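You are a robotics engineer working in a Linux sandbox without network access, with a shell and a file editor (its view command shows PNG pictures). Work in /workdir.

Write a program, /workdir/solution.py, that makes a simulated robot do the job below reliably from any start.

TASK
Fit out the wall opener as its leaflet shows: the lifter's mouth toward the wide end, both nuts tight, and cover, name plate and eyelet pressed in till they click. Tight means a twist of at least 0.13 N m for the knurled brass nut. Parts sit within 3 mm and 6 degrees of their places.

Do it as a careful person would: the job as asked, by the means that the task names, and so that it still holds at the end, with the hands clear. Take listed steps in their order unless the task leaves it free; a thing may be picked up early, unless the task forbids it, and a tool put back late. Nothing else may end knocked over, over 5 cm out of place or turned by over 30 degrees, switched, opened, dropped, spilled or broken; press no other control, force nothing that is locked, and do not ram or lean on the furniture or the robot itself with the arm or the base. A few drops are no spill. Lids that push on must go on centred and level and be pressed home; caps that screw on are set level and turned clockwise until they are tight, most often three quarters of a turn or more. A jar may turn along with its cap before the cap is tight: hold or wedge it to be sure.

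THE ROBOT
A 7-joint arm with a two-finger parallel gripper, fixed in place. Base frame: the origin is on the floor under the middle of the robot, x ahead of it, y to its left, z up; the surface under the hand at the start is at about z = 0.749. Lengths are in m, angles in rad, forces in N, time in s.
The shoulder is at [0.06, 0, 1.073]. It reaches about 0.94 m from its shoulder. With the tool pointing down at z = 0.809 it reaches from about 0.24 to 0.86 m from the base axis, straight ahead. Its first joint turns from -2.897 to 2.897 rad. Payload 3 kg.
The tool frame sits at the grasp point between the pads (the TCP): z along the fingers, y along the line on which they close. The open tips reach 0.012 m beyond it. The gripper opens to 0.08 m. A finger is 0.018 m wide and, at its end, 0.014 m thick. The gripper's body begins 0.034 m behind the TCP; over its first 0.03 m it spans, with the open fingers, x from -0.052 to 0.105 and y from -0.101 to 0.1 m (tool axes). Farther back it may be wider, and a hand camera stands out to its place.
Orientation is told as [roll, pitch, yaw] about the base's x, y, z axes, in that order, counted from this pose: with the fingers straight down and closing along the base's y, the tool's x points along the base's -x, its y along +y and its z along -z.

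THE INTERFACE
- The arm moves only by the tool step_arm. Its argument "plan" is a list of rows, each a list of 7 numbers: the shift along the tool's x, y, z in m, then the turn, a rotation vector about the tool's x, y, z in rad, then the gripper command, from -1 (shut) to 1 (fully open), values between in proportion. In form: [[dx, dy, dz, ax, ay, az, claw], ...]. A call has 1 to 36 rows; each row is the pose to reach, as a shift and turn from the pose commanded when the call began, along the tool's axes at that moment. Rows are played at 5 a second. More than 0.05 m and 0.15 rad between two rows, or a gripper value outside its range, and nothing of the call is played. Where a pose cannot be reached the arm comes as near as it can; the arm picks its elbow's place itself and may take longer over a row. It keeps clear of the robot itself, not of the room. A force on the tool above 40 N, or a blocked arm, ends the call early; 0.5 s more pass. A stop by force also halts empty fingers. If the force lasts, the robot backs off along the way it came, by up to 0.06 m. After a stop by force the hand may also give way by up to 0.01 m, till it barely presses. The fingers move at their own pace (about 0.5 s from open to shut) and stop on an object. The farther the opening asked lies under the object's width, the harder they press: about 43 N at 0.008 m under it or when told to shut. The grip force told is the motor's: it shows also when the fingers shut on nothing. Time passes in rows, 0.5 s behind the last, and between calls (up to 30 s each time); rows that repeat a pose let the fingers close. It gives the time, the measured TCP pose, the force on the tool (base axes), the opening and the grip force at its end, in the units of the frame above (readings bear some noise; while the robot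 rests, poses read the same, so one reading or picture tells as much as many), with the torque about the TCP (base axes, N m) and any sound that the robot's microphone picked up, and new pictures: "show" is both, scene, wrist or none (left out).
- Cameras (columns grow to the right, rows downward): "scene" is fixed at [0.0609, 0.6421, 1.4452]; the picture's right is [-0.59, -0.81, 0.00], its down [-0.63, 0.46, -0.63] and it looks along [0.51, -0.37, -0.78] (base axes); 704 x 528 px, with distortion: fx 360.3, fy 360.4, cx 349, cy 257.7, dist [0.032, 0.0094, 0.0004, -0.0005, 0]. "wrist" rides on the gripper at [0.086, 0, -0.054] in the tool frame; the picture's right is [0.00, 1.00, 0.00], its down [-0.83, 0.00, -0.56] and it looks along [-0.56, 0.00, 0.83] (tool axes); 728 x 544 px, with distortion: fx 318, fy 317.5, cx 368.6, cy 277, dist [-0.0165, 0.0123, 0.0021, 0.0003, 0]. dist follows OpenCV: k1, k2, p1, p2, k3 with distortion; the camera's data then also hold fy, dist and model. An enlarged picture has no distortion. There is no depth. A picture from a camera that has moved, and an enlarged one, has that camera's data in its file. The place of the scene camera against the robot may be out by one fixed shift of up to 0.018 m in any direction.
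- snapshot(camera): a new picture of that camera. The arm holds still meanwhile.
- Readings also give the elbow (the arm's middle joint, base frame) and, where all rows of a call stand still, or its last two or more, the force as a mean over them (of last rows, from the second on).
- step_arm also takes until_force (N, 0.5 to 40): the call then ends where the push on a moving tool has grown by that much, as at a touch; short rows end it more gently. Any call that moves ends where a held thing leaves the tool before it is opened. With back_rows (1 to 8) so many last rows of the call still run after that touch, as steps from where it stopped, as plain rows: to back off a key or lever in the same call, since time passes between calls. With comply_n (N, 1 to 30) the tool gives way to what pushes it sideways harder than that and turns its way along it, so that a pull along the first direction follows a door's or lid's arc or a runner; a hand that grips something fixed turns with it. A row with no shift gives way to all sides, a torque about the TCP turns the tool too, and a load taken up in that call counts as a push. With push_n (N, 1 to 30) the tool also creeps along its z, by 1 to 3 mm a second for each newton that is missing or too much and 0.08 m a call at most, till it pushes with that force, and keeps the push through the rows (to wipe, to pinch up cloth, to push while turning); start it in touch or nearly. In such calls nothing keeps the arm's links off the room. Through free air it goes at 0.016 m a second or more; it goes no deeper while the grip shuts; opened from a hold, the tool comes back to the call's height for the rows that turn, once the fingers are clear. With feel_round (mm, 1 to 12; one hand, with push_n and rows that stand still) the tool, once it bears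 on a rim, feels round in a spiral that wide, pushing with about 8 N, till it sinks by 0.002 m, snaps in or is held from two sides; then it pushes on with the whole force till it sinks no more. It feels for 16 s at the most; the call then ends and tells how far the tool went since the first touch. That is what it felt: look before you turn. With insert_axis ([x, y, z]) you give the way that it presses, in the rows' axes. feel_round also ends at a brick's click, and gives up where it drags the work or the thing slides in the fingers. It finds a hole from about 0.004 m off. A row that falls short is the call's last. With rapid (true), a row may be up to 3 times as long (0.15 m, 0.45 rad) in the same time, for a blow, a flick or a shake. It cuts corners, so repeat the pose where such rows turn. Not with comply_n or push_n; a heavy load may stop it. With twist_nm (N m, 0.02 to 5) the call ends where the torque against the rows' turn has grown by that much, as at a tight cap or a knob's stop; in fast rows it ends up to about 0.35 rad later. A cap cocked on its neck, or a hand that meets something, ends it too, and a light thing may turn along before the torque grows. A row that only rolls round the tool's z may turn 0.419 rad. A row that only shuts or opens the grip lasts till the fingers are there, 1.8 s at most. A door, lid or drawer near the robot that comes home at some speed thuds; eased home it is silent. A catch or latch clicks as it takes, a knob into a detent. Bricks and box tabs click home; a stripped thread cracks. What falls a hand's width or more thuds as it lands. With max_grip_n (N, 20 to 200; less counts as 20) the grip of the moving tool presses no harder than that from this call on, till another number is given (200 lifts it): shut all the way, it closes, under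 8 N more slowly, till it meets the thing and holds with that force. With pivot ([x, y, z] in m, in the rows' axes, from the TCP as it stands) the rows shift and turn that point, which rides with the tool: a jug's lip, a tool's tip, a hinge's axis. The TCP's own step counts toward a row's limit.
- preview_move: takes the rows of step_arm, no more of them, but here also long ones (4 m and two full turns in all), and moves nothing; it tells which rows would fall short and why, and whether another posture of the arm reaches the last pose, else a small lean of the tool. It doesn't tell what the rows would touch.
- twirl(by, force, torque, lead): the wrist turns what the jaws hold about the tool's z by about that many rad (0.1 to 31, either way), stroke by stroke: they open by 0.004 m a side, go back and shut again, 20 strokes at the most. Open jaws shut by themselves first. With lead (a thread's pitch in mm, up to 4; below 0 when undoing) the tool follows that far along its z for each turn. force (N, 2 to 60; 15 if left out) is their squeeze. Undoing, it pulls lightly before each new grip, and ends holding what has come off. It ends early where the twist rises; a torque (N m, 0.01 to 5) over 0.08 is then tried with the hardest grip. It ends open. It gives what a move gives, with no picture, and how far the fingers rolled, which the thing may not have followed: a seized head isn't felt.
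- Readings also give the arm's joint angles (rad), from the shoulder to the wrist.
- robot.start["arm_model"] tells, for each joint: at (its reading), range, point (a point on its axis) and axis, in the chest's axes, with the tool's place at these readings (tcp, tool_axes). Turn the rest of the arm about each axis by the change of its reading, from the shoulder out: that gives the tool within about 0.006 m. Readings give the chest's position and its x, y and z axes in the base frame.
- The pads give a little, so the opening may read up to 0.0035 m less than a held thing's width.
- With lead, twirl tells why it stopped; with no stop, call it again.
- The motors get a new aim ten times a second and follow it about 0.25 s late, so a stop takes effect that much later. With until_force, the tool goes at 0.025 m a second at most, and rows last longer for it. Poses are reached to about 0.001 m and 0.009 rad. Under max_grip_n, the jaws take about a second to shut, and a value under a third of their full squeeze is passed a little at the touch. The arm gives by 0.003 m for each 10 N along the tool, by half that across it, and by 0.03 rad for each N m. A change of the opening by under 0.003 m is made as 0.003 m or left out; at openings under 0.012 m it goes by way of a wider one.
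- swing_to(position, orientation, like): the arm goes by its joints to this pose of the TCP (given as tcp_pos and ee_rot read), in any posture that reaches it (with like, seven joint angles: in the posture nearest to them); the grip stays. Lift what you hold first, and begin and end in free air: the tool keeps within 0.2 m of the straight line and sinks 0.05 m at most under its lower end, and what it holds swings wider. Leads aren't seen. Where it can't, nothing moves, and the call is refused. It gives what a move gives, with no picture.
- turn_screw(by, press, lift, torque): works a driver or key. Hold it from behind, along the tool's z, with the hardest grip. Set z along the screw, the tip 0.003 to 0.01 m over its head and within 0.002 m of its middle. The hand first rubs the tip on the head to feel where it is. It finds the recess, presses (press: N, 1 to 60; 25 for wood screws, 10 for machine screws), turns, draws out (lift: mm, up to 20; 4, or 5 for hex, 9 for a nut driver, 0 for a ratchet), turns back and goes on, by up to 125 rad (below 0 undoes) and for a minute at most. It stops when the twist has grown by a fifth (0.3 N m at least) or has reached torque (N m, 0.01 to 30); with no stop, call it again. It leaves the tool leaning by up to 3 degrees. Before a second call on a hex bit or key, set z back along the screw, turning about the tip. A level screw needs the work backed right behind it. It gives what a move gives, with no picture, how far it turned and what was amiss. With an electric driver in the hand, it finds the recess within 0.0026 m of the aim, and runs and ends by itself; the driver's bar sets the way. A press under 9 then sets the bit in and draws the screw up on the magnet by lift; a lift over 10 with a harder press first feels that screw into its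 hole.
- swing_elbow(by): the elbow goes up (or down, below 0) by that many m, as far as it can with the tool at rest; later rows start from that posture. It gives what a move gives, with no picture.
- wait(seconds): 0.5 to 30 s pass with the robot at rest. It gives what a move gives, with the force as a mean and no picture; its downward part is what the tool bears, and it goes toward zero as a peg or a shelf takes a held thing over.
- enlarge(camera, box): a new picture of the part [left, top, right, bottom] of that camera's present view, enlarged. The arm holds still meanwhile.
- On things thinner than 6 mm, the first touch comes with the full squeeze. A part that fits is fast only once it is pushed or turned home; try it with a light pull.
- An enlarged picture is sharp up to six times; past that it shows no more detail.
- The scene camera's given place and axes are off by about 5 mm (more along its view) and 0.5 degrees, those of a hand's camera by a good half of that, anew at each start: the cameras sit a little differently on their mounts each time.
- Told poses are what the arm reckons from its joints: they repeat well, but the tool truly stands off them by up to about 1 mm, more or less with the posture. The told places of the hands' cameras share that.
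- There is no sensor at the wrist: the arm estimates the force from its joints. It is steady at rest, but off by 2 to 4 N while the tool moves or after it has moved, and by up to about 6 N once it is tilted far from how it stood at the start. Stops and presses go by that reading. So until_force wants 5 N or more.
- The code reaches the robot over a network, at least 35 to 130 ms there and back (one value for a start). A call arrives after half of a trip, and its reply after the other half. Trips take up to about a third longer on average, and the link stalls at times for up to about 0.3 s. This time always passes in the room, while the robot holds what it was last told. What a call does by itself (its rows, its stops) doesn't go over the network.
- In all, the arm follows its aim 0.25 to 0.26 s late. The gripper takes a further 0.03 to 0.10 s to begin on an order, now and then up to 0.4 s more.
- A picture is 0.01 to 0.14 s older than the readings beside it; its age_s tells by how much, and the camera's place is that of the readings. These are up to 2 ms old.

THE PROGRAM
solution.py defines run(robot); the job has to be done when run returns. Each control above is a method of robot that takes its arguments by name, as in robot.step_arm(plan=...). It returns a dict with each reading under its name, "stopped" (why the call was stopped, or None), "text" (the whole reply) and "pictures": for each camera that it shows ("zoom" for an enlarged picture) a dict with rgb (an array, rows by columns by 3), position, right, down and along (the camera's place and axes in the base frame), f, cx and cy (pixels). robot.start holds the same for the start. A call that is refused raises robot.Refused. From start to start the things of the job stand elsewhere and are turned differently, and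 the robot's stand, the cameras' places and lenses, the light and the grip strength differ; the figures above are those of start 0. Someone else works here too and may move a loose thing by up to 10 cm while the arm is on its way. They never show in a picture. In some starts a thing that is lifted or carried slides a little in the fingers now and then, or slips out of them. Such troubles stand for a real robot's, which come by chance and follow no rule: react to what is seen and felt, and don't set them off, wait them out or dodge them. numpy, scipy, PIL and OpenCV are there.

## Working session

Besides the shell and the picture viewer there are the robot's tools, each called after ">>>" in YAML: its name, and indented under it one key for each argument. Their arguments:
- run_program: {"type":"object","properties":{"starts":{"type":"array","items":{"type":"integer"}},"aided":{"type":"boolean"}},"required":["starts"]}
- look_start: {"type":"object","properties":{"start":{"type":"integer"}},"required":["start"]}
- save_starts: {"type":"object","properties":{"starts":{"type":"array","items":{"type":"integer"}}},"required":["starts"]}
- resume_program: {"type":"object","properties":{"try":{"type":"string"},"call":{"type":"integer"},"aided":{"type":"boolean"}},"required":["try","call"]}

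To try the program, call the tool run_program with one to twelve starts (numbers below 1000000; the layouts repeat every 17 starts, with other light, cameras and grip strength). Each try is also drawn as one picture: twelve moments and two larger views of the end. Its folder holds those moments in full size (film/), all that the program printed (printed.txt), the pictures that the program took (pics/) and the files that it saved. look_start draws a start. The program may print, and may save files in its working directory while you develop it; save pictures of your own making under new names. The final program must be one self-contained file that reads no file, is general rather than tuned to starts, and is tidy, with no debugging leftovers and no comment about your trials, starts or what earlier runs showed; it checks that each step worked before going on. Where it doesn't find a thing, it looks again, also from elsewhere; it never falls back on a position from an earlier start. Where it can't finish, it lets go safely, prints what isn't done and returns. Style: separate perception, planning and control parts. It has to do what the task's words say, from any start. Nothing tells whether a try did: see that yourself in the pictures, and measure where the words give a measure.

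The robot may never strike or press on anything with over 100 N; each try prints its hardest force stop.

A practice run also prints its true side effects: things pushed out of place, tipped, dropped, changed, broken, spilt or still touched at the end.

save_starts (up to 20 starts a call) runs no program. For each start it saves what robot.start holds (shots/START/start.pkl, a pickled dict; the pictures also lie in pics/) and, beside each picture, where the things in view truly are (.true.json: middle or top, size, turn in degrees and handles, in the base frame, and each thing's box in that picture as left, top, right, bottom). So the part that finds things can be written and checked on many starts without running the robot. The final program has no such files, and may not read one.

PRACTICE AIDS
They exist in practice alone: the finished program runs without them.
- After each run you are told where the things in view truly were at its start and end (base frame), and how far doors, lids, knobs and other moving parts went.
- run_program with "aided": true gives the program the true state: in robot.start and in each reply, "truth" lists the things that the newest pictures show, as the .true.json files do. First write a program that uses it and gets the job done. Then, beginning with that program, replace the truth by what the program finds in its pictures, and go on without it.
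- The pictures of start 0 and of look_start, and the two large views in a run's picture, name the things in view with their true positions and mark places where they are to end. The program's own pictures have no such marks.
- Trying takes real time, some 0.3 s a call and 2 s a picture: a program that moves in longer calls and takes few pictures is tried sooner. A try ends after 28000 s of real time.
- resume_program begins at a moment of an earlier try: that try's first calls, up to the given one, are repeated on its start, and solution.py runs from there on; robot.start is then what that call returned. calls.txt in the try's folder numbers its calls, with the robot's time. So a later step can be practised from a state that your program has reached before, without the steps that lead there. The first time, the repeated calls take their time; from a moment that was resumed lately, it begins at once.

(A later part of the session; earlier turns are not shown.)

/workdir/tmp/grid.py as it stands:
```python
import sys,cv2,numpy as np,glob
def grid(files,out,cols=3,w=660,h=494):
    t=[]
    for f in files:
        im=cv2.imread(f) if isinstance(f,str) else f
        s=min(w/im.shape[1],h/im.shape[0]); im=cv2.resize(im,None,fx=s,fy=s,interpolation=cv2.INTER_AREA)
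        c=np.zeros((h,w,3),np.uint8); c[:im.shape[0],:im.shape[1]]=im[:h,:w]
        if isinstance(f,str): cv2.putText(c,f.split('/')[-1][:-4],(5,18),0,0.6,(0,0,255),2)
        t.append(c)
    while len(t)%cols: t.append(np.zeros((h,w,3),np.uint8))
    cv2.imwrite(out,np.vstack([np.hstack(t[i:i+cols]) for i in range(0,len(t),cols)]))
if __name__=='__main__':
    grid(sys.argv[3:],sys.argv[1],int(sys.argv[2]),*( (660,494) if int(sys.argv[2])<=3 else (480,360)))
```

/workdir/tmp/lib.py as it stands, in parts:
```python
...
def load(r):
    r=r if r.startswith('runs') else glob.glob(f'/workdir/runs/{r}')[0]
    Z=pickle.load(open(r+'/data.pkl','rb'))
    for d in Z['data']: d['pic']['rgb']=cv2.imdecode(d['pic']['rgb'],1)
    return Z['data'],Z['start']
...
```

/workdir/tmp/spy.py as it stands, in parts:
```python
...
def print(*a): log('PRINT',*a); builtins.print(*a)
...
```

```bash
cd /workdir; cat src/c_view.py src/d_scan.py src/e_stereo.py
```

```text
# ======================================================================================
# Perception: pictures and model fitting
# ======================================================================================

def told_pose(picture):
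    """The camera's pose as the robot tells it, with z along its view."""
    pose = np.eye(4)
    axes = np.c_[picture["right"], picture["down"], picture["along"]]
    pose[:3, :3], pose[:3, 3] = Rotation.from_matrix(axes).as_matrix(), picture["position"]
    return pose


class View:
    """A picture with its camera's pose, and the (shape, pose) pairs known to stand in the way."""

    def __init__(self, picture, pose, blockers=()):
        self.rgb = np.ascontiguousarray(picture["rgb"])
        self.focal = np.array([picture["f"], picture.get("fy", picture["f"])])
        self.centre = np.array([picture["cx"], picture["cy"]])
        self.distortion = picture.get("dist")
        self.pose = pose
        self.blockers = list(blockers)
        self.smooth = cv2.GaussianBlur(self.rgb.astype(np.float32), (0, 0), 0.8)

    def pixels(self, local):
        """Pixels of points given in the camera's frame."""
        xy = local[..., :2] / np.maximum(local[..., 2:], 1e-3)
        if self.distortion is not None:
            k1, k2, p1, p2, k3 = self.distortion
            x, y = np.clip(xy[..., 0], -2.5, 2.5), np.clip(xy[..., 1], -2.5, 2.5)
            r = x * x + y * y
            gain = 1 + r * (k1 + r * (k2 + r * k3))
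            xy = np.stack([x * gain + 2 * p1 * x * y + p2 * (r + 2 * x * x),
                           y * gain + 2 * p2 * x * y + p1 * (r + 2 * y * y)], -1)
        return self.centre + self.focal * xy

    def project(self, points):
        return self.pixels(apply(inverse(self.pose), points))

    def inside(self, pixels, border=2):
        size = np.array(self.rgb.shape[1::-1])
        return ((pixels >= border) & (pixels < size - 1 - border)).all(-1)

    def blocked(self, points):
        eye = self.pose[:3, 3]
        hidden = np.zeros(len(points), bool)
        for shape, pose in self.blockers:
            back = inverse(pose)
            hidden |= shape.hides(apply(back, points), apply(back, eye), 0.6 * MM)
        return hidden

    def edges(self, shape, local):
        """The visible edge rows of a shape whose pose in the camera's frame is `local`,
        with their pixels, their normals in the picture and the size of a pixel there."""
        rows = shape.edges(inverse(local)[:3, 3])
        points = apply(local, rows[:, :3])
        pixels = self.pixels(points)
        ahead = self.pixels(apply(local, rows[:, :3] + 0.1 * MM * rows[:, 3:6])) - pixels
        keep = self.inside(pixels) & ~self.blocked(apply(self.pose, points))
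        keep &= np.linalg.norm(ahead, axis=1) > 0.025 * MM * self.focal[0] / points[:, 2]
        normals = unit(np.c_[-ahead[:, 1], ahead[:, 0]])
        return rows[keep], pixels[keep], normals[keep], points[keep, 2] / self.focal[0]


def sample(image, pixels):
    grid = np.asarray(pixels, np.float32)
    return cv2.remap(image, grid[..., 0], grid[..., 1], cv2.INTER_LINEAR,
                     borderMode=cv2.BORDER_REPLICATE)


def edge_field(image, sigma, knee=0.035):
    """Per pixel, the doubled direction of the colour edge there, with a length from 0 to 1."""
    levels = cv2.GaussianBlur(np.log(image.astype(np.float32) + 20), (0, 0), sigma)
    gx = cv2.Sobel(levels, cv2.CV_32F, 1, 0, scale=sigma / 8)
    gy = cv2.Sobel(levels, cv2.CV_32F, 0, 1, scale=sigma / 8)
    xx, yy, xy = (gx * gx).mean(2), (gy * gy).mean(2), (gx * gy).mean(2)
    return np.dstack([xx - yy, 2 * xy]) / (xx + yy + knee ** 2)[..., None]


def doubled(normals):
    return np.c_[normals[:, 0] ** 2 - normals[:, 1] ** 2, 2 * normals[:, 0] * normals[:, 1]]


def find_edges(view, pixels, normals, polarity, reach):
    """The offset in pixels of the best edge along each normal, and whether there is one."""
    offsets = np.arange(-reach - 1, reach + 2)
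    lines = pixels[:, None] + normals[:, None] * offsets[:, None]
    across = np.c_[normals[:, 1], -normals[:, 0]][:, None]
    profile = np.mean([sample(view.smooth, lines + k * across) for k in range(-2, 3)], 0)
    slope = (profile[:, 2:] - profile[:, :-2]) / 2
    strength = np.linalg.norm(slope, axis=2) * (polarity[:, None] * slope.sum(2) >= 0)
    peak = (strength[:, 1:-1] >= strength[:, :-2]) & (strength[:, 1:-1] > strength[:, 2:])
    merit = strength[:, 1:-1] * peak * np.exp(-(offsets[2:-2] / reach) ** 2)
    best = merit.argmax(1) + 1
    before, top, after = (strength[np.arange(len(best)), best + k] for k in (-1, 0, 1))
    fraction = np.clip(0.5 * (before - after) / np.minimum(before - 2 * top + after, -1e-6), -1, 1)
    return best - reach + fraction, (merit.max(1) > 0) & (top > 1.5 + 0.01 * profile.mean((1, 2)))


def fit_edges(views, shape, local_pose, spread, reaches):
    """Fit parameters so that the shape's edges lie on those of the pictures.

    local_pose(parameters, view) is the shape's pose in that camera's frame; the parameters
    are expected within `spread` of zero. Returns them and the share of edges that agree."""
    spread = np.asarray(spread, float)
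    free = np.diag(spread)[spread > 0]
    scaled, support = np.zeros(len(free)), 0.0
    for reach in reaches:
        matches, expected = [], 0
        for view in views:
            rows, pixels, normals, size = view.edges(shape, local_pose(scaled @ free, view))
            if len(rows):
                span = max(2, round(reach / np.median(size)))
                offset, found = find_edges(view, pixels, normals, rows[:, 6], span)
                target = (pixels * normals).sum(1) + offset
                matches.append((view, rows[found, :3], normals[found], target[found], size[found]))
                expected += len(rows)
        if sum(len(match[1]) for match in matches) < 8:
            return scaled @ free, 0.0

        def misses(values):
            return np.concatenate([
                ((view.pixels(apply(local_pose(values @ free, view), points)) * normals).sum(1)
                 - target) * size for view, points, normals, target, size in matches])

        noise = np.hypot(0.08 * MM, 0.25 * np.concatenate([match[4] for match in matches]))
        miss = misses(scaled)
        slopes = np.array([(misses(scaled + 0.01 * step) - miss) / 0.01
                           for step in np.eye(len(free))]).T
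        change = np.zeros(len(free))
        for width in np.array([1, 0.6, 0.4, 0.3, 0.25, 0.25]) * reach:
            weight = 0.25 / noise ** 2 / (1 + ((miss + slopes @ change) / width) ** 2) ** 2
            weighted = slopes.T * weight
            change = -np.linalg.solve(weighted @ slopes + np.eye(len(free)),
                                      weighted @ miss + scaled)
        scaled = scaled + change
        support = (np.abs(miss + slopes @ change) < 2.5 * noise).sum() / expected
    return scaled @ free, support


FINE_REACHES = np.array([1.2, 0.8, 0.5, 0.4, 0.35]) * MM


def fit_pose(views, shape, pose, spread, reaches=FINE_REACHES):
    """Refine a pose; `spread` tells how freely it may shift and turn along its own axes."""
    twist, support = fit_edges(views, shape, lambda t, v: inverse(v.pose) @ pose @ twist_pose(t),
                               spread, reaches)
    return pose @ twist_pose(twist), support


def search_pose(view, shape, poses, shifts, grain):
    """Of all the poses, each moved by all the shifts, the one whose edges match best."""
    depth = apply(inverse(view.pose), poses[0][:3, 3])[2]
    field = edge_field(view.rgb, max(0.8, 0.5 * grain * view.focal[0] / depth))
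    best = (-1.0, poses[0])
    for pose in poses:
        rows, _, normals, _ = view.edges(shape, inverse(view.pose) @ pose)
        if len(rows) < 8:
            continue
        step = max(1, len(rows) // 150)
        pixels = view.project(apply(pose, rows[::step, :3]) + shifts[:, None])
        agreement = (sample(field, pixels) * doubled(normals[::step])).sum(2)
        scores = (agreement * view.inside(pixels)).mean(1)
        if scores.max() > best[0]:
            best = (scores.max(), shifted(pose, shifts[scores.argmax()]))
    return best[1], best[0]


def shift_grid(axes, spans, grain):
    """All shifts along the given axes, up to their spans, in steps of the grain."""
    steps = [np.arange(-round(span / grain), round(span / grain) + 1) * grain for span in spans]
    return np.array(list(itertools.product(*steps))) @ np.array(axes, float)


def top_view(view, plane, extent, grain):
    """The picture laid out on a plane: rows run along the plane's y, columns along its x."""
    xs, ys = np.arange(extent[0], extent[1], grain), np.arange(extent[2], extent[3], grain)
    points = apply(plane, np.dstack([*np.meshgrid(xs, ys), np.zeros((len(ys), len(xs)))]))
    pixels = view.project(points)
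    return sample(view.rgb, pixels), view.inside(pixels), points


def scan(view, outline, plane, extent, grain, yaws, count):
    """The best matches (score, pose) of a level outline, given as edge rows, on a plane."""
    image, seen, points = top_view(view, plane, extent, grain)
    field = edge_field(image, 1.0) * cv2.erode(seen.astype(np.uint8), np.ones((5, 5)))[..., None]
    half = int(np.linalg.norm(outline[:, :2], axis=1).max() / grain) + 2
    best, best_yaw = np.full(seen.shape, -1.0), np.zeros(seen.shape)
    for yaw in yaws:
        turn = pose_of(yaw=yaw)[:2, :2]
        cells = np.round(outline[:, :2] @ turn.T / grain).astype(int) + half
        kernel = np.zeros((2 * half + 1, 2 * half + 1, 2), np.float32)
        np.add.at(kernel, (cells[:, 1], cells[:, 0]), -doubled(outline[:, 3:5] @ turn.T) / len(outline))
        score = sum(cv2.filter2D(field[..., k], -1, kernel[..., k], borderType=cv2.BORDER_CONSTANT)
                    for k in (0, 1))
        best_yaw[score > best] = yaw
        best = np.maximum(best, score)
    matches = []
    for _ in range(count):
        row, column = np.unravel_index(best.argmax(), best.shape)
        matches.append((best[row, column], pose_of(points[row, column], yaw_of(plane) + best_yaw[row, column])))
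        cv2.circle(best, (int(column), int(row)), half // 2, -1.0, -1)
    return matches



def standing_points(views, table, grain=1.2 * MM, span=0.4):
    """Points of things that stand on the table, from overhead pictures taken side by side."""
    eye = views[0].pose[:3, 3]
    plane, height = pose_of((*eye[:2], table)), eye[2] - table
    layers = []
    for view in views:
        image, seen, points = top_view(view, plane, (-span, span, -span, span), grain)
        blocked = view.blocked(points[::8, ::8].reshape(-1, 3)).reshape(seen[::8, ::8].shape)
        blocked = cv2.dilate(blocked.astype(np.uint8), np.ones((3, 3)))
        seen &= cv2.resize(blocked, seen.shape[::-1], interpolation=cv2.INTER_NEAREST) == 0
        levels = np.log(image.astype(np.float32) + 20)
        detail = cv2.GaussianBlur(levels, (0, 0), 0.8) - cv2.GaussianBlur(levels, (0, 0), 4)
        layers.append(np.dstack([detail, seen.astype(np.float32)]))
    baselines = [(view.pose[:2, 3] - eye[:2]) / grain for view in views[1:]]
    step = 1 / np.linalg.norm(baselines[0])
    parallaxes = np.arange(-0.8, 1.5, step)
    costs = []
    for parallax in parallaxes:
        cost = 0
        for layer, baseline in zip(layers[1:], baselines):
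            other = cv2.warpAffine(layer, np.c_[np.eye(2), baseline * parallax], seen.shape[::-1])
            cost = cost + np.where(other[..., 3] > 0.99,
                                   cv2.transform(cv2.absdiff(other, layers[0]), np.array([[1., 1, 1, 0]])), 1)
        costs.append(cv2.blur(cost, (7, 7)))
    costs = np.array(costs)
    best = np.clip(costs.argmin(0), 1, len(costs) - 2)
    before, least, after = (np.take_along_axis(costs, best[None] + k, 0)[0] for k in (-1, 0, 1))
    rival = np.where(np.abs(np.arange(len(costs))[:, None, None] - best) > 3, costs, np.inf).min(0)
    contrast = np.abs(layers[0][..., :3]).sum(2)
    sure = (least < 0.6 * rival) & (least < 1.2 * cv2.blur(contrast, (7, 7))) & (contrast > 0.1)
    sure &= (layers[0][..., 3] > 0) & (least <= np.minimum(before, after))
    fraction = 0.5 * (before - after) / np.maximum(np.maximum(before, after) - least, 1e-6)
    parallax = (parallaxes[best] + step * fraction)[sure]
    found = points[sure] + (eye - points[sure]) * (parallax / (1 + parallax))[:, None]
    found = found[found[:, 2] > table + 12 * MM]
    neighbours = cKDTree(found).query_ball_point(found, 8 * MM, return_length=True)
    return found[neighbours >= 20]
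```

```bash
cd /workdir; cat src/m_kinematics.py src/p_arm.py; echo ------; cat tmp/run1.py; echo ------; cat tmp/spy.py; echo ------; cat tmp/lib.py
```

```text
# ======================================================================================
# Planning
# ======================================================================================

# Hand poses have their origin at the TCP, z up along the fingers and the camera on the -x side.
TOOL_IN_HAND = np.diag([-1.0, 1.0, -1.0, 1.0])


class Kinematics:
    """The arm's geometry, from the model that the robot gives of itself."""

    JOINT_MARGIN = 0.1

    def __init__(self, start):
        model = start["arm_model"]
        chest = np.eye(4)
        chest[:3, :3], chest[:3, 3] = np.transpose(start["chest axes"]), start["chest position"]
        self.angles = np.array(model["at"])
        self.limits = np.array(model["range"])
        self.points = apply(chest, model["point"])
        self.axes = unit(np.array(model["axis"]) @ chest[:3, :3].T)
        tool = np.eye(4)
        tool[:3, :3] = Rotation.from_matrix(np.transpose(model["tool_axes"])).as_matrix()
        tool[:3, 3] = model["tcp"]
        self.hand = chest @ tool @ TOOL_IN_HAND
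        self.shoulder, elbow, wrist = self.points[[1, 3, 5]]
        self.length = np.linalg.norm(elbow - self.shoulder) + np.linalg.norm(wrist - elbow)
        x, y, self.wrist_height = apply(inverse(self.hand), wrist)
        self.wrist_offset = np.hypot(x, y)

    def azimuth(self, pose):
        return np.arctan2(*(pose[:3, 3] - self.shoulder)[1::-1])

    def winding(self, pose):
        """The hand's yaw against the arm's direction, within the last joint's one turn."""
        middle = -self.limits[6].mean()
        return middle + wrap(yaw_of(pose) - self.azimuth(pose) - middle)

    def slack(self, pose):
        """How far the arm is from being fully stretched at a hand pose."""
        span = apply(pose, (0, 0, self.wrist_height)) - self.shoulder
        along = span @ pose[:3, 2]
        across = np.sqrt(max(span @ span - along ** 2, 0)) - self.wrist_offset
        return self.length - np.hypot(along, across)

    def forward(self, angles):
        """The hand's pose and the Jacobian at these joint angles."""
        motion, points, axes = np.eye(4), [], []
        for point, axis, turn in zip(self.points, self.axes, angles - self.angles):
            points.append(apply(motion, point))
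            axes.append(motion[:3, :3] @ axis)
            joint = np.eye(4)
            joint[:3, :3] = cv2.Rodrigues(axis * turn)[0]
            joint[:3, 3] = point - joint[:3, :3] @ point
            motion = motion @ joint
        pose = motion @ self.hand
        return pose, np.c_[np.cross(axes, pose[:3, 3] - np.array(points)), axes].T

    def posture(self, pose):
        """Elbow-up joint angles for a hand pose, well inside their ranges, or None."""
        angles = np.array([self.azimuth(pose), 0.5, 0, 1.7, 0, 0.9, -self.winding(pose)])
        moving = [0, 1, 3, 4, 5, 6]
        for _ in range(30):
            reached, jacobian = self.forward(angles)
            error = np.r_[pose[:3, 3] - reached[:3, 3],
                          cv2.Rodrigues(pose[:3, :3] @ reached[:3, :3].T)[0].ravel()]
            if np.abs(error).max() < 1e-3:
                inside = np.minimum(angles - self.limits[:, 0], self.limits[:, 1] - angles)
                return angles if inside.min() > self.JOINT_MARGIN else None
            slopes = jacobian[:, moving]
            step = np.linalg.solve(slopes.T @ slopes + 1e-4 * np.eye(6), slopes.T @ error)
            angles[moving] += step / max(1, np.abs(step).max() / 0.5)
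        return None

    def path(self, start, goal, step=0.04, turn=0.13):
        """Poses on the straight way to the goal, turning the way that the last joint allows."""
        yaw = yaw_of(start)
        swing = (wrap(self.azimuth(goal) - self.azimuth(start))
                 + self.winding(goal) - self.winding(start))
        lean = pose_of(yaw=-yaw)[:3, :3] @ start[:3, :3]
        change = Rotation.from_matrix(lean.T @ pose_of(yaw=-yaw - swing)[:3, :3] @ goal[:3, :3]).as_rotvec()
        shift = goal[:3, 3] - start[:3, 3]
        count = int(np.ceil(max(1, np.linalg.norm(shift) / step,
                                (abs(swing) + np.linalg.norm(change)) / turn)))
        poses = []
        for share in np.arange(1, count + 1) / count:
            pose = pose_of(start[:3, 3] + share * shift, yaw + share * swing)
            pose[:3, :3] = pose[:3, :3] @ lean @ Rotation.from_rotvec(share * change).as_matrix()
            poses.append(pose)
        return poses



# ======================================================================================
# Control
# ======================================================================================

class Setback(Exception):
    """A step did not work as planned, and may be tried again."""


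class Arm:
    """Moves the hand through poses in the base frame and keeps its latest reading."""

    MOST_ROWS = 36

    def __init__(self, robot):
        self.robot = robot
        self.kinematics = Kinematics(robot.start)
        self.sounds = []
        self.note(robot.start)
        self.aim, self.opening = self.pose, self.gap

    def note(self, reading):
        roll, pitch, yaw = reading["ee_rot"]
        self.pose = pose_of(reading["tcp_pos"], yaw, pitch, roll)
        self.gap = reading["finger_gap"]
        self.squeeze = reading["grip_force"]
        self.force = np.array(reading.get("mean force", reading["contact_force"]))
        self.sounds.append(str(reading.get("heard", "")))
        self.stopped = reading.get("stopped") or next(
            (key for key in reading if "out of reach" in key), None)

    def play(self, poses, **options):
        """Go through the poses; tells whether the last one was reached without a stop."""
        claw = float(np.clip(2 * self.opening / FULL_OPENING - 1, -1, 1))
        for first in range(0, len(poses), self.MOST_ROWS):
            batch = poses[first:first + self.MOST_ROWS]
            origin = inverse(self.aim @ TOOL_IN_HAND)
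            plan = [[*twist_of(origin @ pose @ TOOL_IN_HAND).tolist(), claw] for pose in batch]
            self.note(self.robot.step_arm(plan=plan, **options))
            self.aim = self.pose if self.stopped else batch[-1]
            if self.stopped:
                return False
        return True

    def move(self, goal, step=0.03, **options):
        return self.play(self.kinematics.path(self.aim, goal, step) + [goal], **options)

    def swing(self, goal):
        """Go by the joints to a pose in free air, ending with the elbow up."""
        posture = self.kinematics.posture(goal)
        if posture is None:
            return False
        try:
            self.note(self.robot.swing_to(
                position=goal[:3, 3].tolist(), like=posture.tolist(),
                orientation=Rotation.from_matrix(goal[:3, :3]).as_euler("xyz").tolist()))
        except self.robot.Refused:
            return False
        self.aim = self.pose if self.stopped else goal
        return not self.stopped
------

def run(robot):
    a=Arm(robot); K=a.kinematics
    sc=robot.start['pictures']['scene']
    P=scan(View(sc,told_pose(sc)),PLAQUE.rims,pose_of((0,0,0.768)),(0,1.0,0,0.95),3*MM,np.arange(0,360,4)*DEG,1)[0][1]
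    mount=inverse(a.pose)@told_pose(robot.start['pictures']['wrist'])
    def look(T,d):
        for pitch in (34,24,12,0):
            for w in (0,180,90,-90,45,135):
                H=pose_of(yaw=K.azimuth(pose_of(T))+w*DEG,pitch=pitch*DEG); H[:3,3]=T-apply(H@mount,(0,0,d))
                if K.slack(H)>0.03 and a.swing(H): log('look',pitch,w); return True
    for x in (0.2,0,-0.2):
        look(apply(P,(x,-0.11,-0.029)),0.38); robot.snapshot(camera='wrist')
        H=a.aim; az=K.azimuth(H)
        for t in (135,-135):
            a.move(shifted(H,0.035*np.array([np.cos(az+t*DEG),np.sin(az+t*DEG),0]))); robot.snapshot(camera='wrist')
        if x==0: robot.enlarge(camera='wrist',box=[150,250,590,540])
------


import pickle, builtins, time as _time
_LOG=open('log.txt','w')
def log(*a): builtins.print(*a,file=_LOG,flush=True)
def print(*a): log('PRINT',*a); builtins.print(*a)
_KNOWN={'stopped','text','clock','tcp_pos','ee_rot','contact_force','mean force','ft_torque','finger_gap','grip_force','joint angles','elbow','chest position','chest axes','pictures','truth',"joints allow a turn about the tool's z of"}
class Spy:
    def __init__(s,robot):
        s._r=robot; s.start=robot.start; s.Refused=robot.Refused; s.n=0; s.last={k:v for k,v in robot.start.items() if k!='pictures'}; s.data=[]; s.truth=robot.start.get('truth')
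    def __getattr__(s,name):
        f=getattr(s._r,name)
        def call(**k):
            try: o=f(**k)
            except s._r.Refused as e: log('   REFUSED',name,e); raise
            s.n+=1
            if o.get('truth'): s.truth=o['truth']
            if name in('snapshot','enlarge'):
                p=dict(list(o['pictures'].values())[0]); p['rgb']=cv2.imencode('.png',p['rgb'])[1]
                s.data.append(dict(n=s.n,cam=k['camera'],pic=p,o=s.last,truth=o.get('truth'))); log('   #%d'%s.n,name,k.get('camera'),k.get('box',''),'pic',len(s.data)-1)
            elif 'tcp_pos' in o:
                s.last={k:v for k,v in o.items() if k!='pictures'}
                log('   #%d'%s.n,name[:5],len(k.get('plan',[])),{a:b for a,b in k.items() if a not in('plan','position','orientation','like')} or '',o['clock'],o['tcp_pos'],np.round(np.array(o['ee_rot'])/DEG,1),'F',np.round(o.get('mean force',o['contact_force']),1),'Tz',o['ft_torque'][2],o['finger_gap'],o['grip_force'],np.round(o['joint angles'],1) if name!='step_arm' or len(k['plan'])>7 else '',(o['stopped'] or '')[:70],{a:str(b)[:60] for a,b in o.items() if a not in _KNOWN and not a.startswith('stopped')} or '')
            return o
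        return call
_run=run
def run(robot):
    global SPY
    SPY=Spy(robot); t=_time.process_time()
    try: _run(SPY)
    finally: pickle.dump(dict(data=SPY.data,start=robot.start),open('data.pkl','wb')); log('cpu',_time.process_time()-t)
------
import sys,glob,pickle,json,os; sys.path.insert(0,'/workdir/tmp')
for _f in sorted(glob.glob('/workdir/src/[a-y]_*.py')): exec(compile(open(_f).read(),_f,'exec'))
from grid import grid
def draw(v,shape,pose,col=(0,0,255),im=None):
    im=v.rgb[...,::-1].copy() if im is None else im
    rows,px,n,s=v.edges(shape,inverse(v.pose)@pose)
    for p in px: cv2.circle(im,tuple(np.round(p*16).astype(int)),20,col,-1,cv2.LINE_AA,4)
    return im
np.set_printoptions(suppress=True,linewidth=170)
def hand(d): r,p,y=d['o']['ee_rot']; return pose_of(d['o']['tcp_pos'],y,p,r)
def load(r):
    r=r if r.startswith('runs') else glob.glob(f'/workdir/runs/{r}')[0]
    Z=pickle.load(open(r+'/data.pkl','rb'))
    for d in Z['data']: d['pic']['rgb']=cv2.imdecode(d['pic']['rgb'],1)
    return Z['data'],Z['start']
NAMES={'pot magnet':'magnet','walnut magnet cover':'cover','green name plate':'name plate','brass hanging eyelet':'eyelet','hooded iron lifter':'lifter','knurled brass nut':'nut'}
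def mount_of(D,s):
    d=[d for d in D if d['pic']['f']>400][0]
    m=inverse(hand(dict(o=s)))@told_pose(s['pictures']['wrist']); v=View(d['pic'],m)
    F,sc=search_pose(v,FINGER_MARKS,[np.eye(4)],shift_grid(np.eye(3),[7*MM]*3,0.7*MM),0.7*MM)
    F,su=fit_pose([v],FINGER_MARKS,F,[2*MM]*3+[0]*3)
    return inverse(F)@m,su
def wview(d,m): H=hand(d); return View(d['pic'],H@m,[(finger_shape(d['o']['finger_gap']),H)])
def truth_plaque(D):
    t=[t for d in D for t in d['truth'] or [] if t['name']=='opener plaque'][0]; return pose_of((*t['centre'][:2],0.7688),t['yaw']*DEG)
```

View /workdir/start0/pics/000_scene.png

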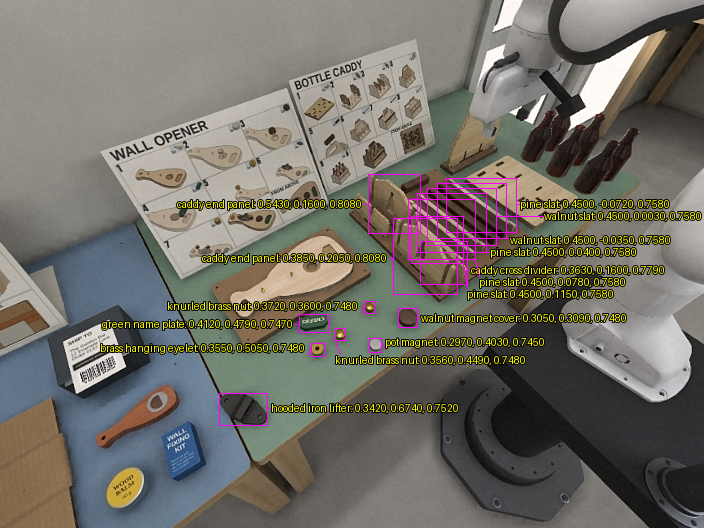

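```bash
cd /workdir; cat tmp/dev.py | head -150; cat tmp/grid.py; ls runs/014_start17 shots | head -50; cat runs/014_start17/log.txt | cut -c1-220
```

```text
import pickle
CAMERA=np.eye(4); CAMERA[:3,:3]=np.array([[0,1,0],[-0.8285,0,-0.56],[-0.56,0,0.8285]]).T; CAMERA[:3,3]=(0.086,0,-0.054); CAMERA=TOOL_IN_HAND@CAMERA
KNOWN={'stopped','text','clock','tcp_pos','ee_rot','contact_force','mean force','ft_torque','finger_gap','grip_force','joint angles','elbow','chest position','chest axes','pictures','truth',"joints allow a turn about the tool's z of"}
LOG=open('log.txt','w')
def log(*a): print(*a,file=LOG,flush=True)
class Arm:
    def __init__(s,robot):
        s.robot=robot; s.kin=Kinematics(robot.start); s.take(robot.start); s.aim=s.pose.copy(); s.claw=s.o['finger_gap']/0.04-1; s.data=[]; s.n=0
        if s.o['grip_force']>3: s.claw=-1
    def take(s,o):
        s.o=o; r,p,y=o['ee_rot']; s.pose=pose_of(o['tcp_pos'],y,p,r)
    def show(s,tag=''):
        o=s.o; e=twist_of(inverse(s.aim)@s.pose)*1e3; s.n+=1
        log(s.n,tag,o['clock'],o['tcp_pos'],'err',e.round(1),'F',o.get('mean force',o['contact_force']),o['ft_torque'],o['finger_gap'],o['grip_force'],np.round(o['joint angles'],1) if tag=='mv' else '',o['stopped'] or '',{k:v for k,v in o.items() if k not in KNOWN} or '')
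    def play(s,poses,tag='',**k):
        o=s.robot.step_arm(plan=[[*twist_of(TOOL_IN_HAND@inverse(s.aim)@p@TOOL_IN_HAND),s.claw] for p in poses],**k)
        s.take(o); s.aim=poses[-1]; s.show(tag)
        if o['stopped'] or any('out of reach' in k for k in o): s.aim=s.pose.copy()
        return o
    def move(s,goal,step=0.04,rest=2,tag='mv',**k):
        P=s.kin.path(s.aim,goal,step)
        while len(P)>32: s.play(P[:30]); P=P[30:]
        return s.play(P+P[-1:]*rest,tag,**k)
    def settle(s,goal,n=3):
        for i in range(n):
            e=twist_of(inverse(s.pose)@goal)
            if np.abs(e[:3]).max()<0.2*MM and np.abs(e[3:]).max()<0.004: break
            s.play([s.aim@twist_pose(e)]*2,'settle')
        log('   left',(twist_of(inverse(s.pose)@goal)*1e3).round(1))
    def swing(s,goal):
        q=s.kin.posture(goal); r,p,y=Rotation.from_matrix(goal[:3,:3]).as_euler('xyz')
        s.take(s.robot.swing_to(position=list(goal[:3,3]),orientation=[r,p,y],like=list(q))); s.aim=goal.copy(); s.show('mv'); log('  like',q.round(2))
    def grip(s,gap,**k):
        s.claw=gap/0.04-1; s.play([s.aim]*3,'grip',**k)
    def keep(s,tag,pic): s.n+=1; s.data.append(dict(tag=tag,pic=pic,o={k:v for k,v in s.o.items() if k!='pictures'})); return pic
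    def snap(s,tag):
        o=s.robot.snapshot(camera='wrist'); s.truth=o.get('truth'); return s.keep(tag,o['pictures']['wrist'])
    def zoom(s,tag,P,half):
        q=apply(inverse(s.pose@CAMERA),P); u=368.6+318*q[0]/q[2]; v=277+318*q[1]/q[2]; h=318*half/q[2]
        o=s.robot.enlarge(camera='wrist',box=[int(max(0,u-h*1.338)),int(max(0,v-h)),int(min(728,u+h*1.338)),int(min(544,v+h))]); s.truth=o.get('truth')
        return s.keep(tag,o['pictures']['zoom'])
    def save(s): pickle.dump(s.data,open('data.pkl','wb'))
def looking(P,dist,yaw,pitch):
    H=pose_of((0,0,0),yaw,pitch); H[:3,3]=P-apply(H@CAMERA,(0,0,dist)); return H
import sys,cv2,numpy as np,glob
def grid(files,out,cols=3,w=660,h=494):
    t=[]
    for f in files:
        im=cv2.imread(f) if isinstance(f,str) else f
        s=min(w/im.shape[1],h/im.shape[0]); im=cv2.resize(im,None,fx=s,fy=s,interpolation=cv2.INTER_AREA)
        c=np.zeros((h,w,3),np.uint8); c[:im.shape[0],:im.shape[1]]=im[:h,:w]
        if isinstance(f,str): cv2.putText(c,f.split('/')[-1][:-4],(5,18),0,0.6,(0,0,255),2)
        t.append(c)
    while len(t)%cols: t.append(np.zeros((h,w,3),np.uint8))
    cv2.imwrite(out,np.vstack([np.hstack(t[i:i+cols]) for i in range(0,len(t),cols)]))
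if __name__=='__main__':
    grid(sys.argv[3:],sys.argv[1],int(sys.argv[2]),*( (660,494) if int(sys.argv[2])<=3 else (480,360)))
runs/014_start17:
calls.txt
data.pkl
film
film.png
log.txt
pics
printed.txt
solution.py

shots:
0
1
10
11
12
13
14
15
16
2
3
4
5
6
7
8
9
   #1 swing 0  3.0 [0.4667, 0.2865, 1.0265] [-0.2 34.  35. ] F [-0.5  2.5  1.5] Tz 0.17 0.08 0.1 [ 0.6  0.3  0.   1.8 -0.   1.7  0. ]  
look 34 0
   #2 snapshot wrist  pic 0
   #3 step_ 3  4.4 [0.4324, 0.2928, 1.0259] [-0.2 33.9 35. ] F [-0.5  2.1  2.1] Tz -0.03 0.08 0.1   
   #4 snapshot wrist  pic 1
   #5 step_ 3  5.7 [0.4603, 0.2516, 1.026] [-0.1 34.  35. ] F [-0.3  1.3  0.4] Tz 0.05 0.08 0.1   
   #6 snapshot wrist  pic 2
   #7 swing 0  10.8 [0.4021, 0.4338, 1.0256] [-1.000e-01  3.390e+01 -1.284e+02] F [-1.4  0.7  1.4] Tz 0.03 0.08 0.1 [ 0.9 -0.1 -0.   2.5  0.   0.1 -3.1]  
look 34 180
   #8 snapshot wrist  pic 3
   #9 step_ 3  12.1 [0.3676, 0.4292, 1.0256] [  -0.2   33.9 -128.5] F [-1.   2.4  0. ] Tz 0.03 0.08 0.0   
   #10 snapshot wrist  pic 4
   #11 step_ 3  13.4 [0.4058, 0.3984, 1.026] [  -0.2   33.9 -128.6] F [0.  1.9 0. ] Tz -0.05 0.08 0.1   
   #12 snapshot wrist  pic 5
   #13 enlarge wrist [150, 250, 590, 540] pic 6
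   #14 swing 0  15.5 [0.4013, 0.6292, 1.0258] [  -0.2   33.8 -118.7] F [-0.9  0.3 -0.6] Tz 0.13 0.08 0.1 [ 1.1  0.3  0.   1.9 -0.   0.3 -3.1]  
look 34 180
   #15 snapshot wrist  pic 7
   #16 step_ 3  16.9 [0.3672, 0.6198, 1.0259] [  -0.2   34.  -118.6] F [-2.5  2.1  0.2] Tz -0.08 0.08 0.0   
   #17 snapshot wrist  pic 8
   #18 step_ 3  18.2 [0.4114, 0.5962, 1.0261] [  -0.2   33.9 -118.7] F [-2.   2.5  1.9] Tz -0.03 0.08 0.1   
   #19 snapshot wrist  pic 9
cpu 1.3145702259999998
```

```bash
cd /workdir; cat > tmp/v.py <<'E'
from lib import *
ims=[]
for r in ('014_start17','014_start21','014_start25'):
    D,s=load(r)
    for k in (0,3): ims.append(D[k]['pic']['rgb'][...,::-1])
grid(ims,'/workdir/tmp/a.png',3)
print([ (t['name'],t.get('centre'),t.get('size'),t.get('yaw')) for t in D[3]['truth']])
E
cd tmp; python v.py
```

```text
[('pot magnet', [0.459, 0.448, 0.745], [0.025, 0.025, 0.01], -115.0), ('hooded iron lifter', [0.465, 0.544, 0.752], [0.096, 0.042, 0.024], -92.0), ('walnut magnet cover', [0.408, 0.389, 0.748], [0.04, 0.04, 0.016], -162.0), ('green name plate', [0.496, 0.381, 0.747], [0.026, 0.06, 0.014], -145.0), ('brass hanging eyelet', [0.433, 0.681, 0.748], [0.024, 0.024, 0.016], 23.0), ('knurled brass nut', [0.478, 0.725, 0.748], [0.021, 0.02, 0.017], -24.0), ('knurled brass nut', [0.387, 0.461, 0.748], [0.021, 0.02, 0.017], 47.0), ('opener plaque', [0.63, 0.56, 0.766], [0.28, 0.146, 0.032], -90.0), ('caddy end panel', [0.485, 0.305, 0.808], [0.176, 0.009, 0.127], 0.0), ('caddy cross divider', [0.463, 0.26, 0.779], [0.131, 0.006, 0.069], 0.0), ('caddy cross divider', [0.665, 0.305, 0.779], [0.131, 0.006, 0.069], 0.0), ('caddy end panel', [0.643, 0.26, 0.808], [0.176, 0.009, 0.127], 0.0), ('pine slat', [0.55, 0.215, 0.758], [0.012, 0.228, 0.026], -90.0), ('leaflet',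 [0.881, 0.562, 0.873], [0.42, 0.193, 0.265], -92.0), ('pine slat', [0.55, 0.178, 0.758], [0.012, 0.228, 0.026], -90.0), ('blue fixings pack', [0.435, 0.88, 0.755], [0.045, 0.07, 0.03], -95.0)]
```

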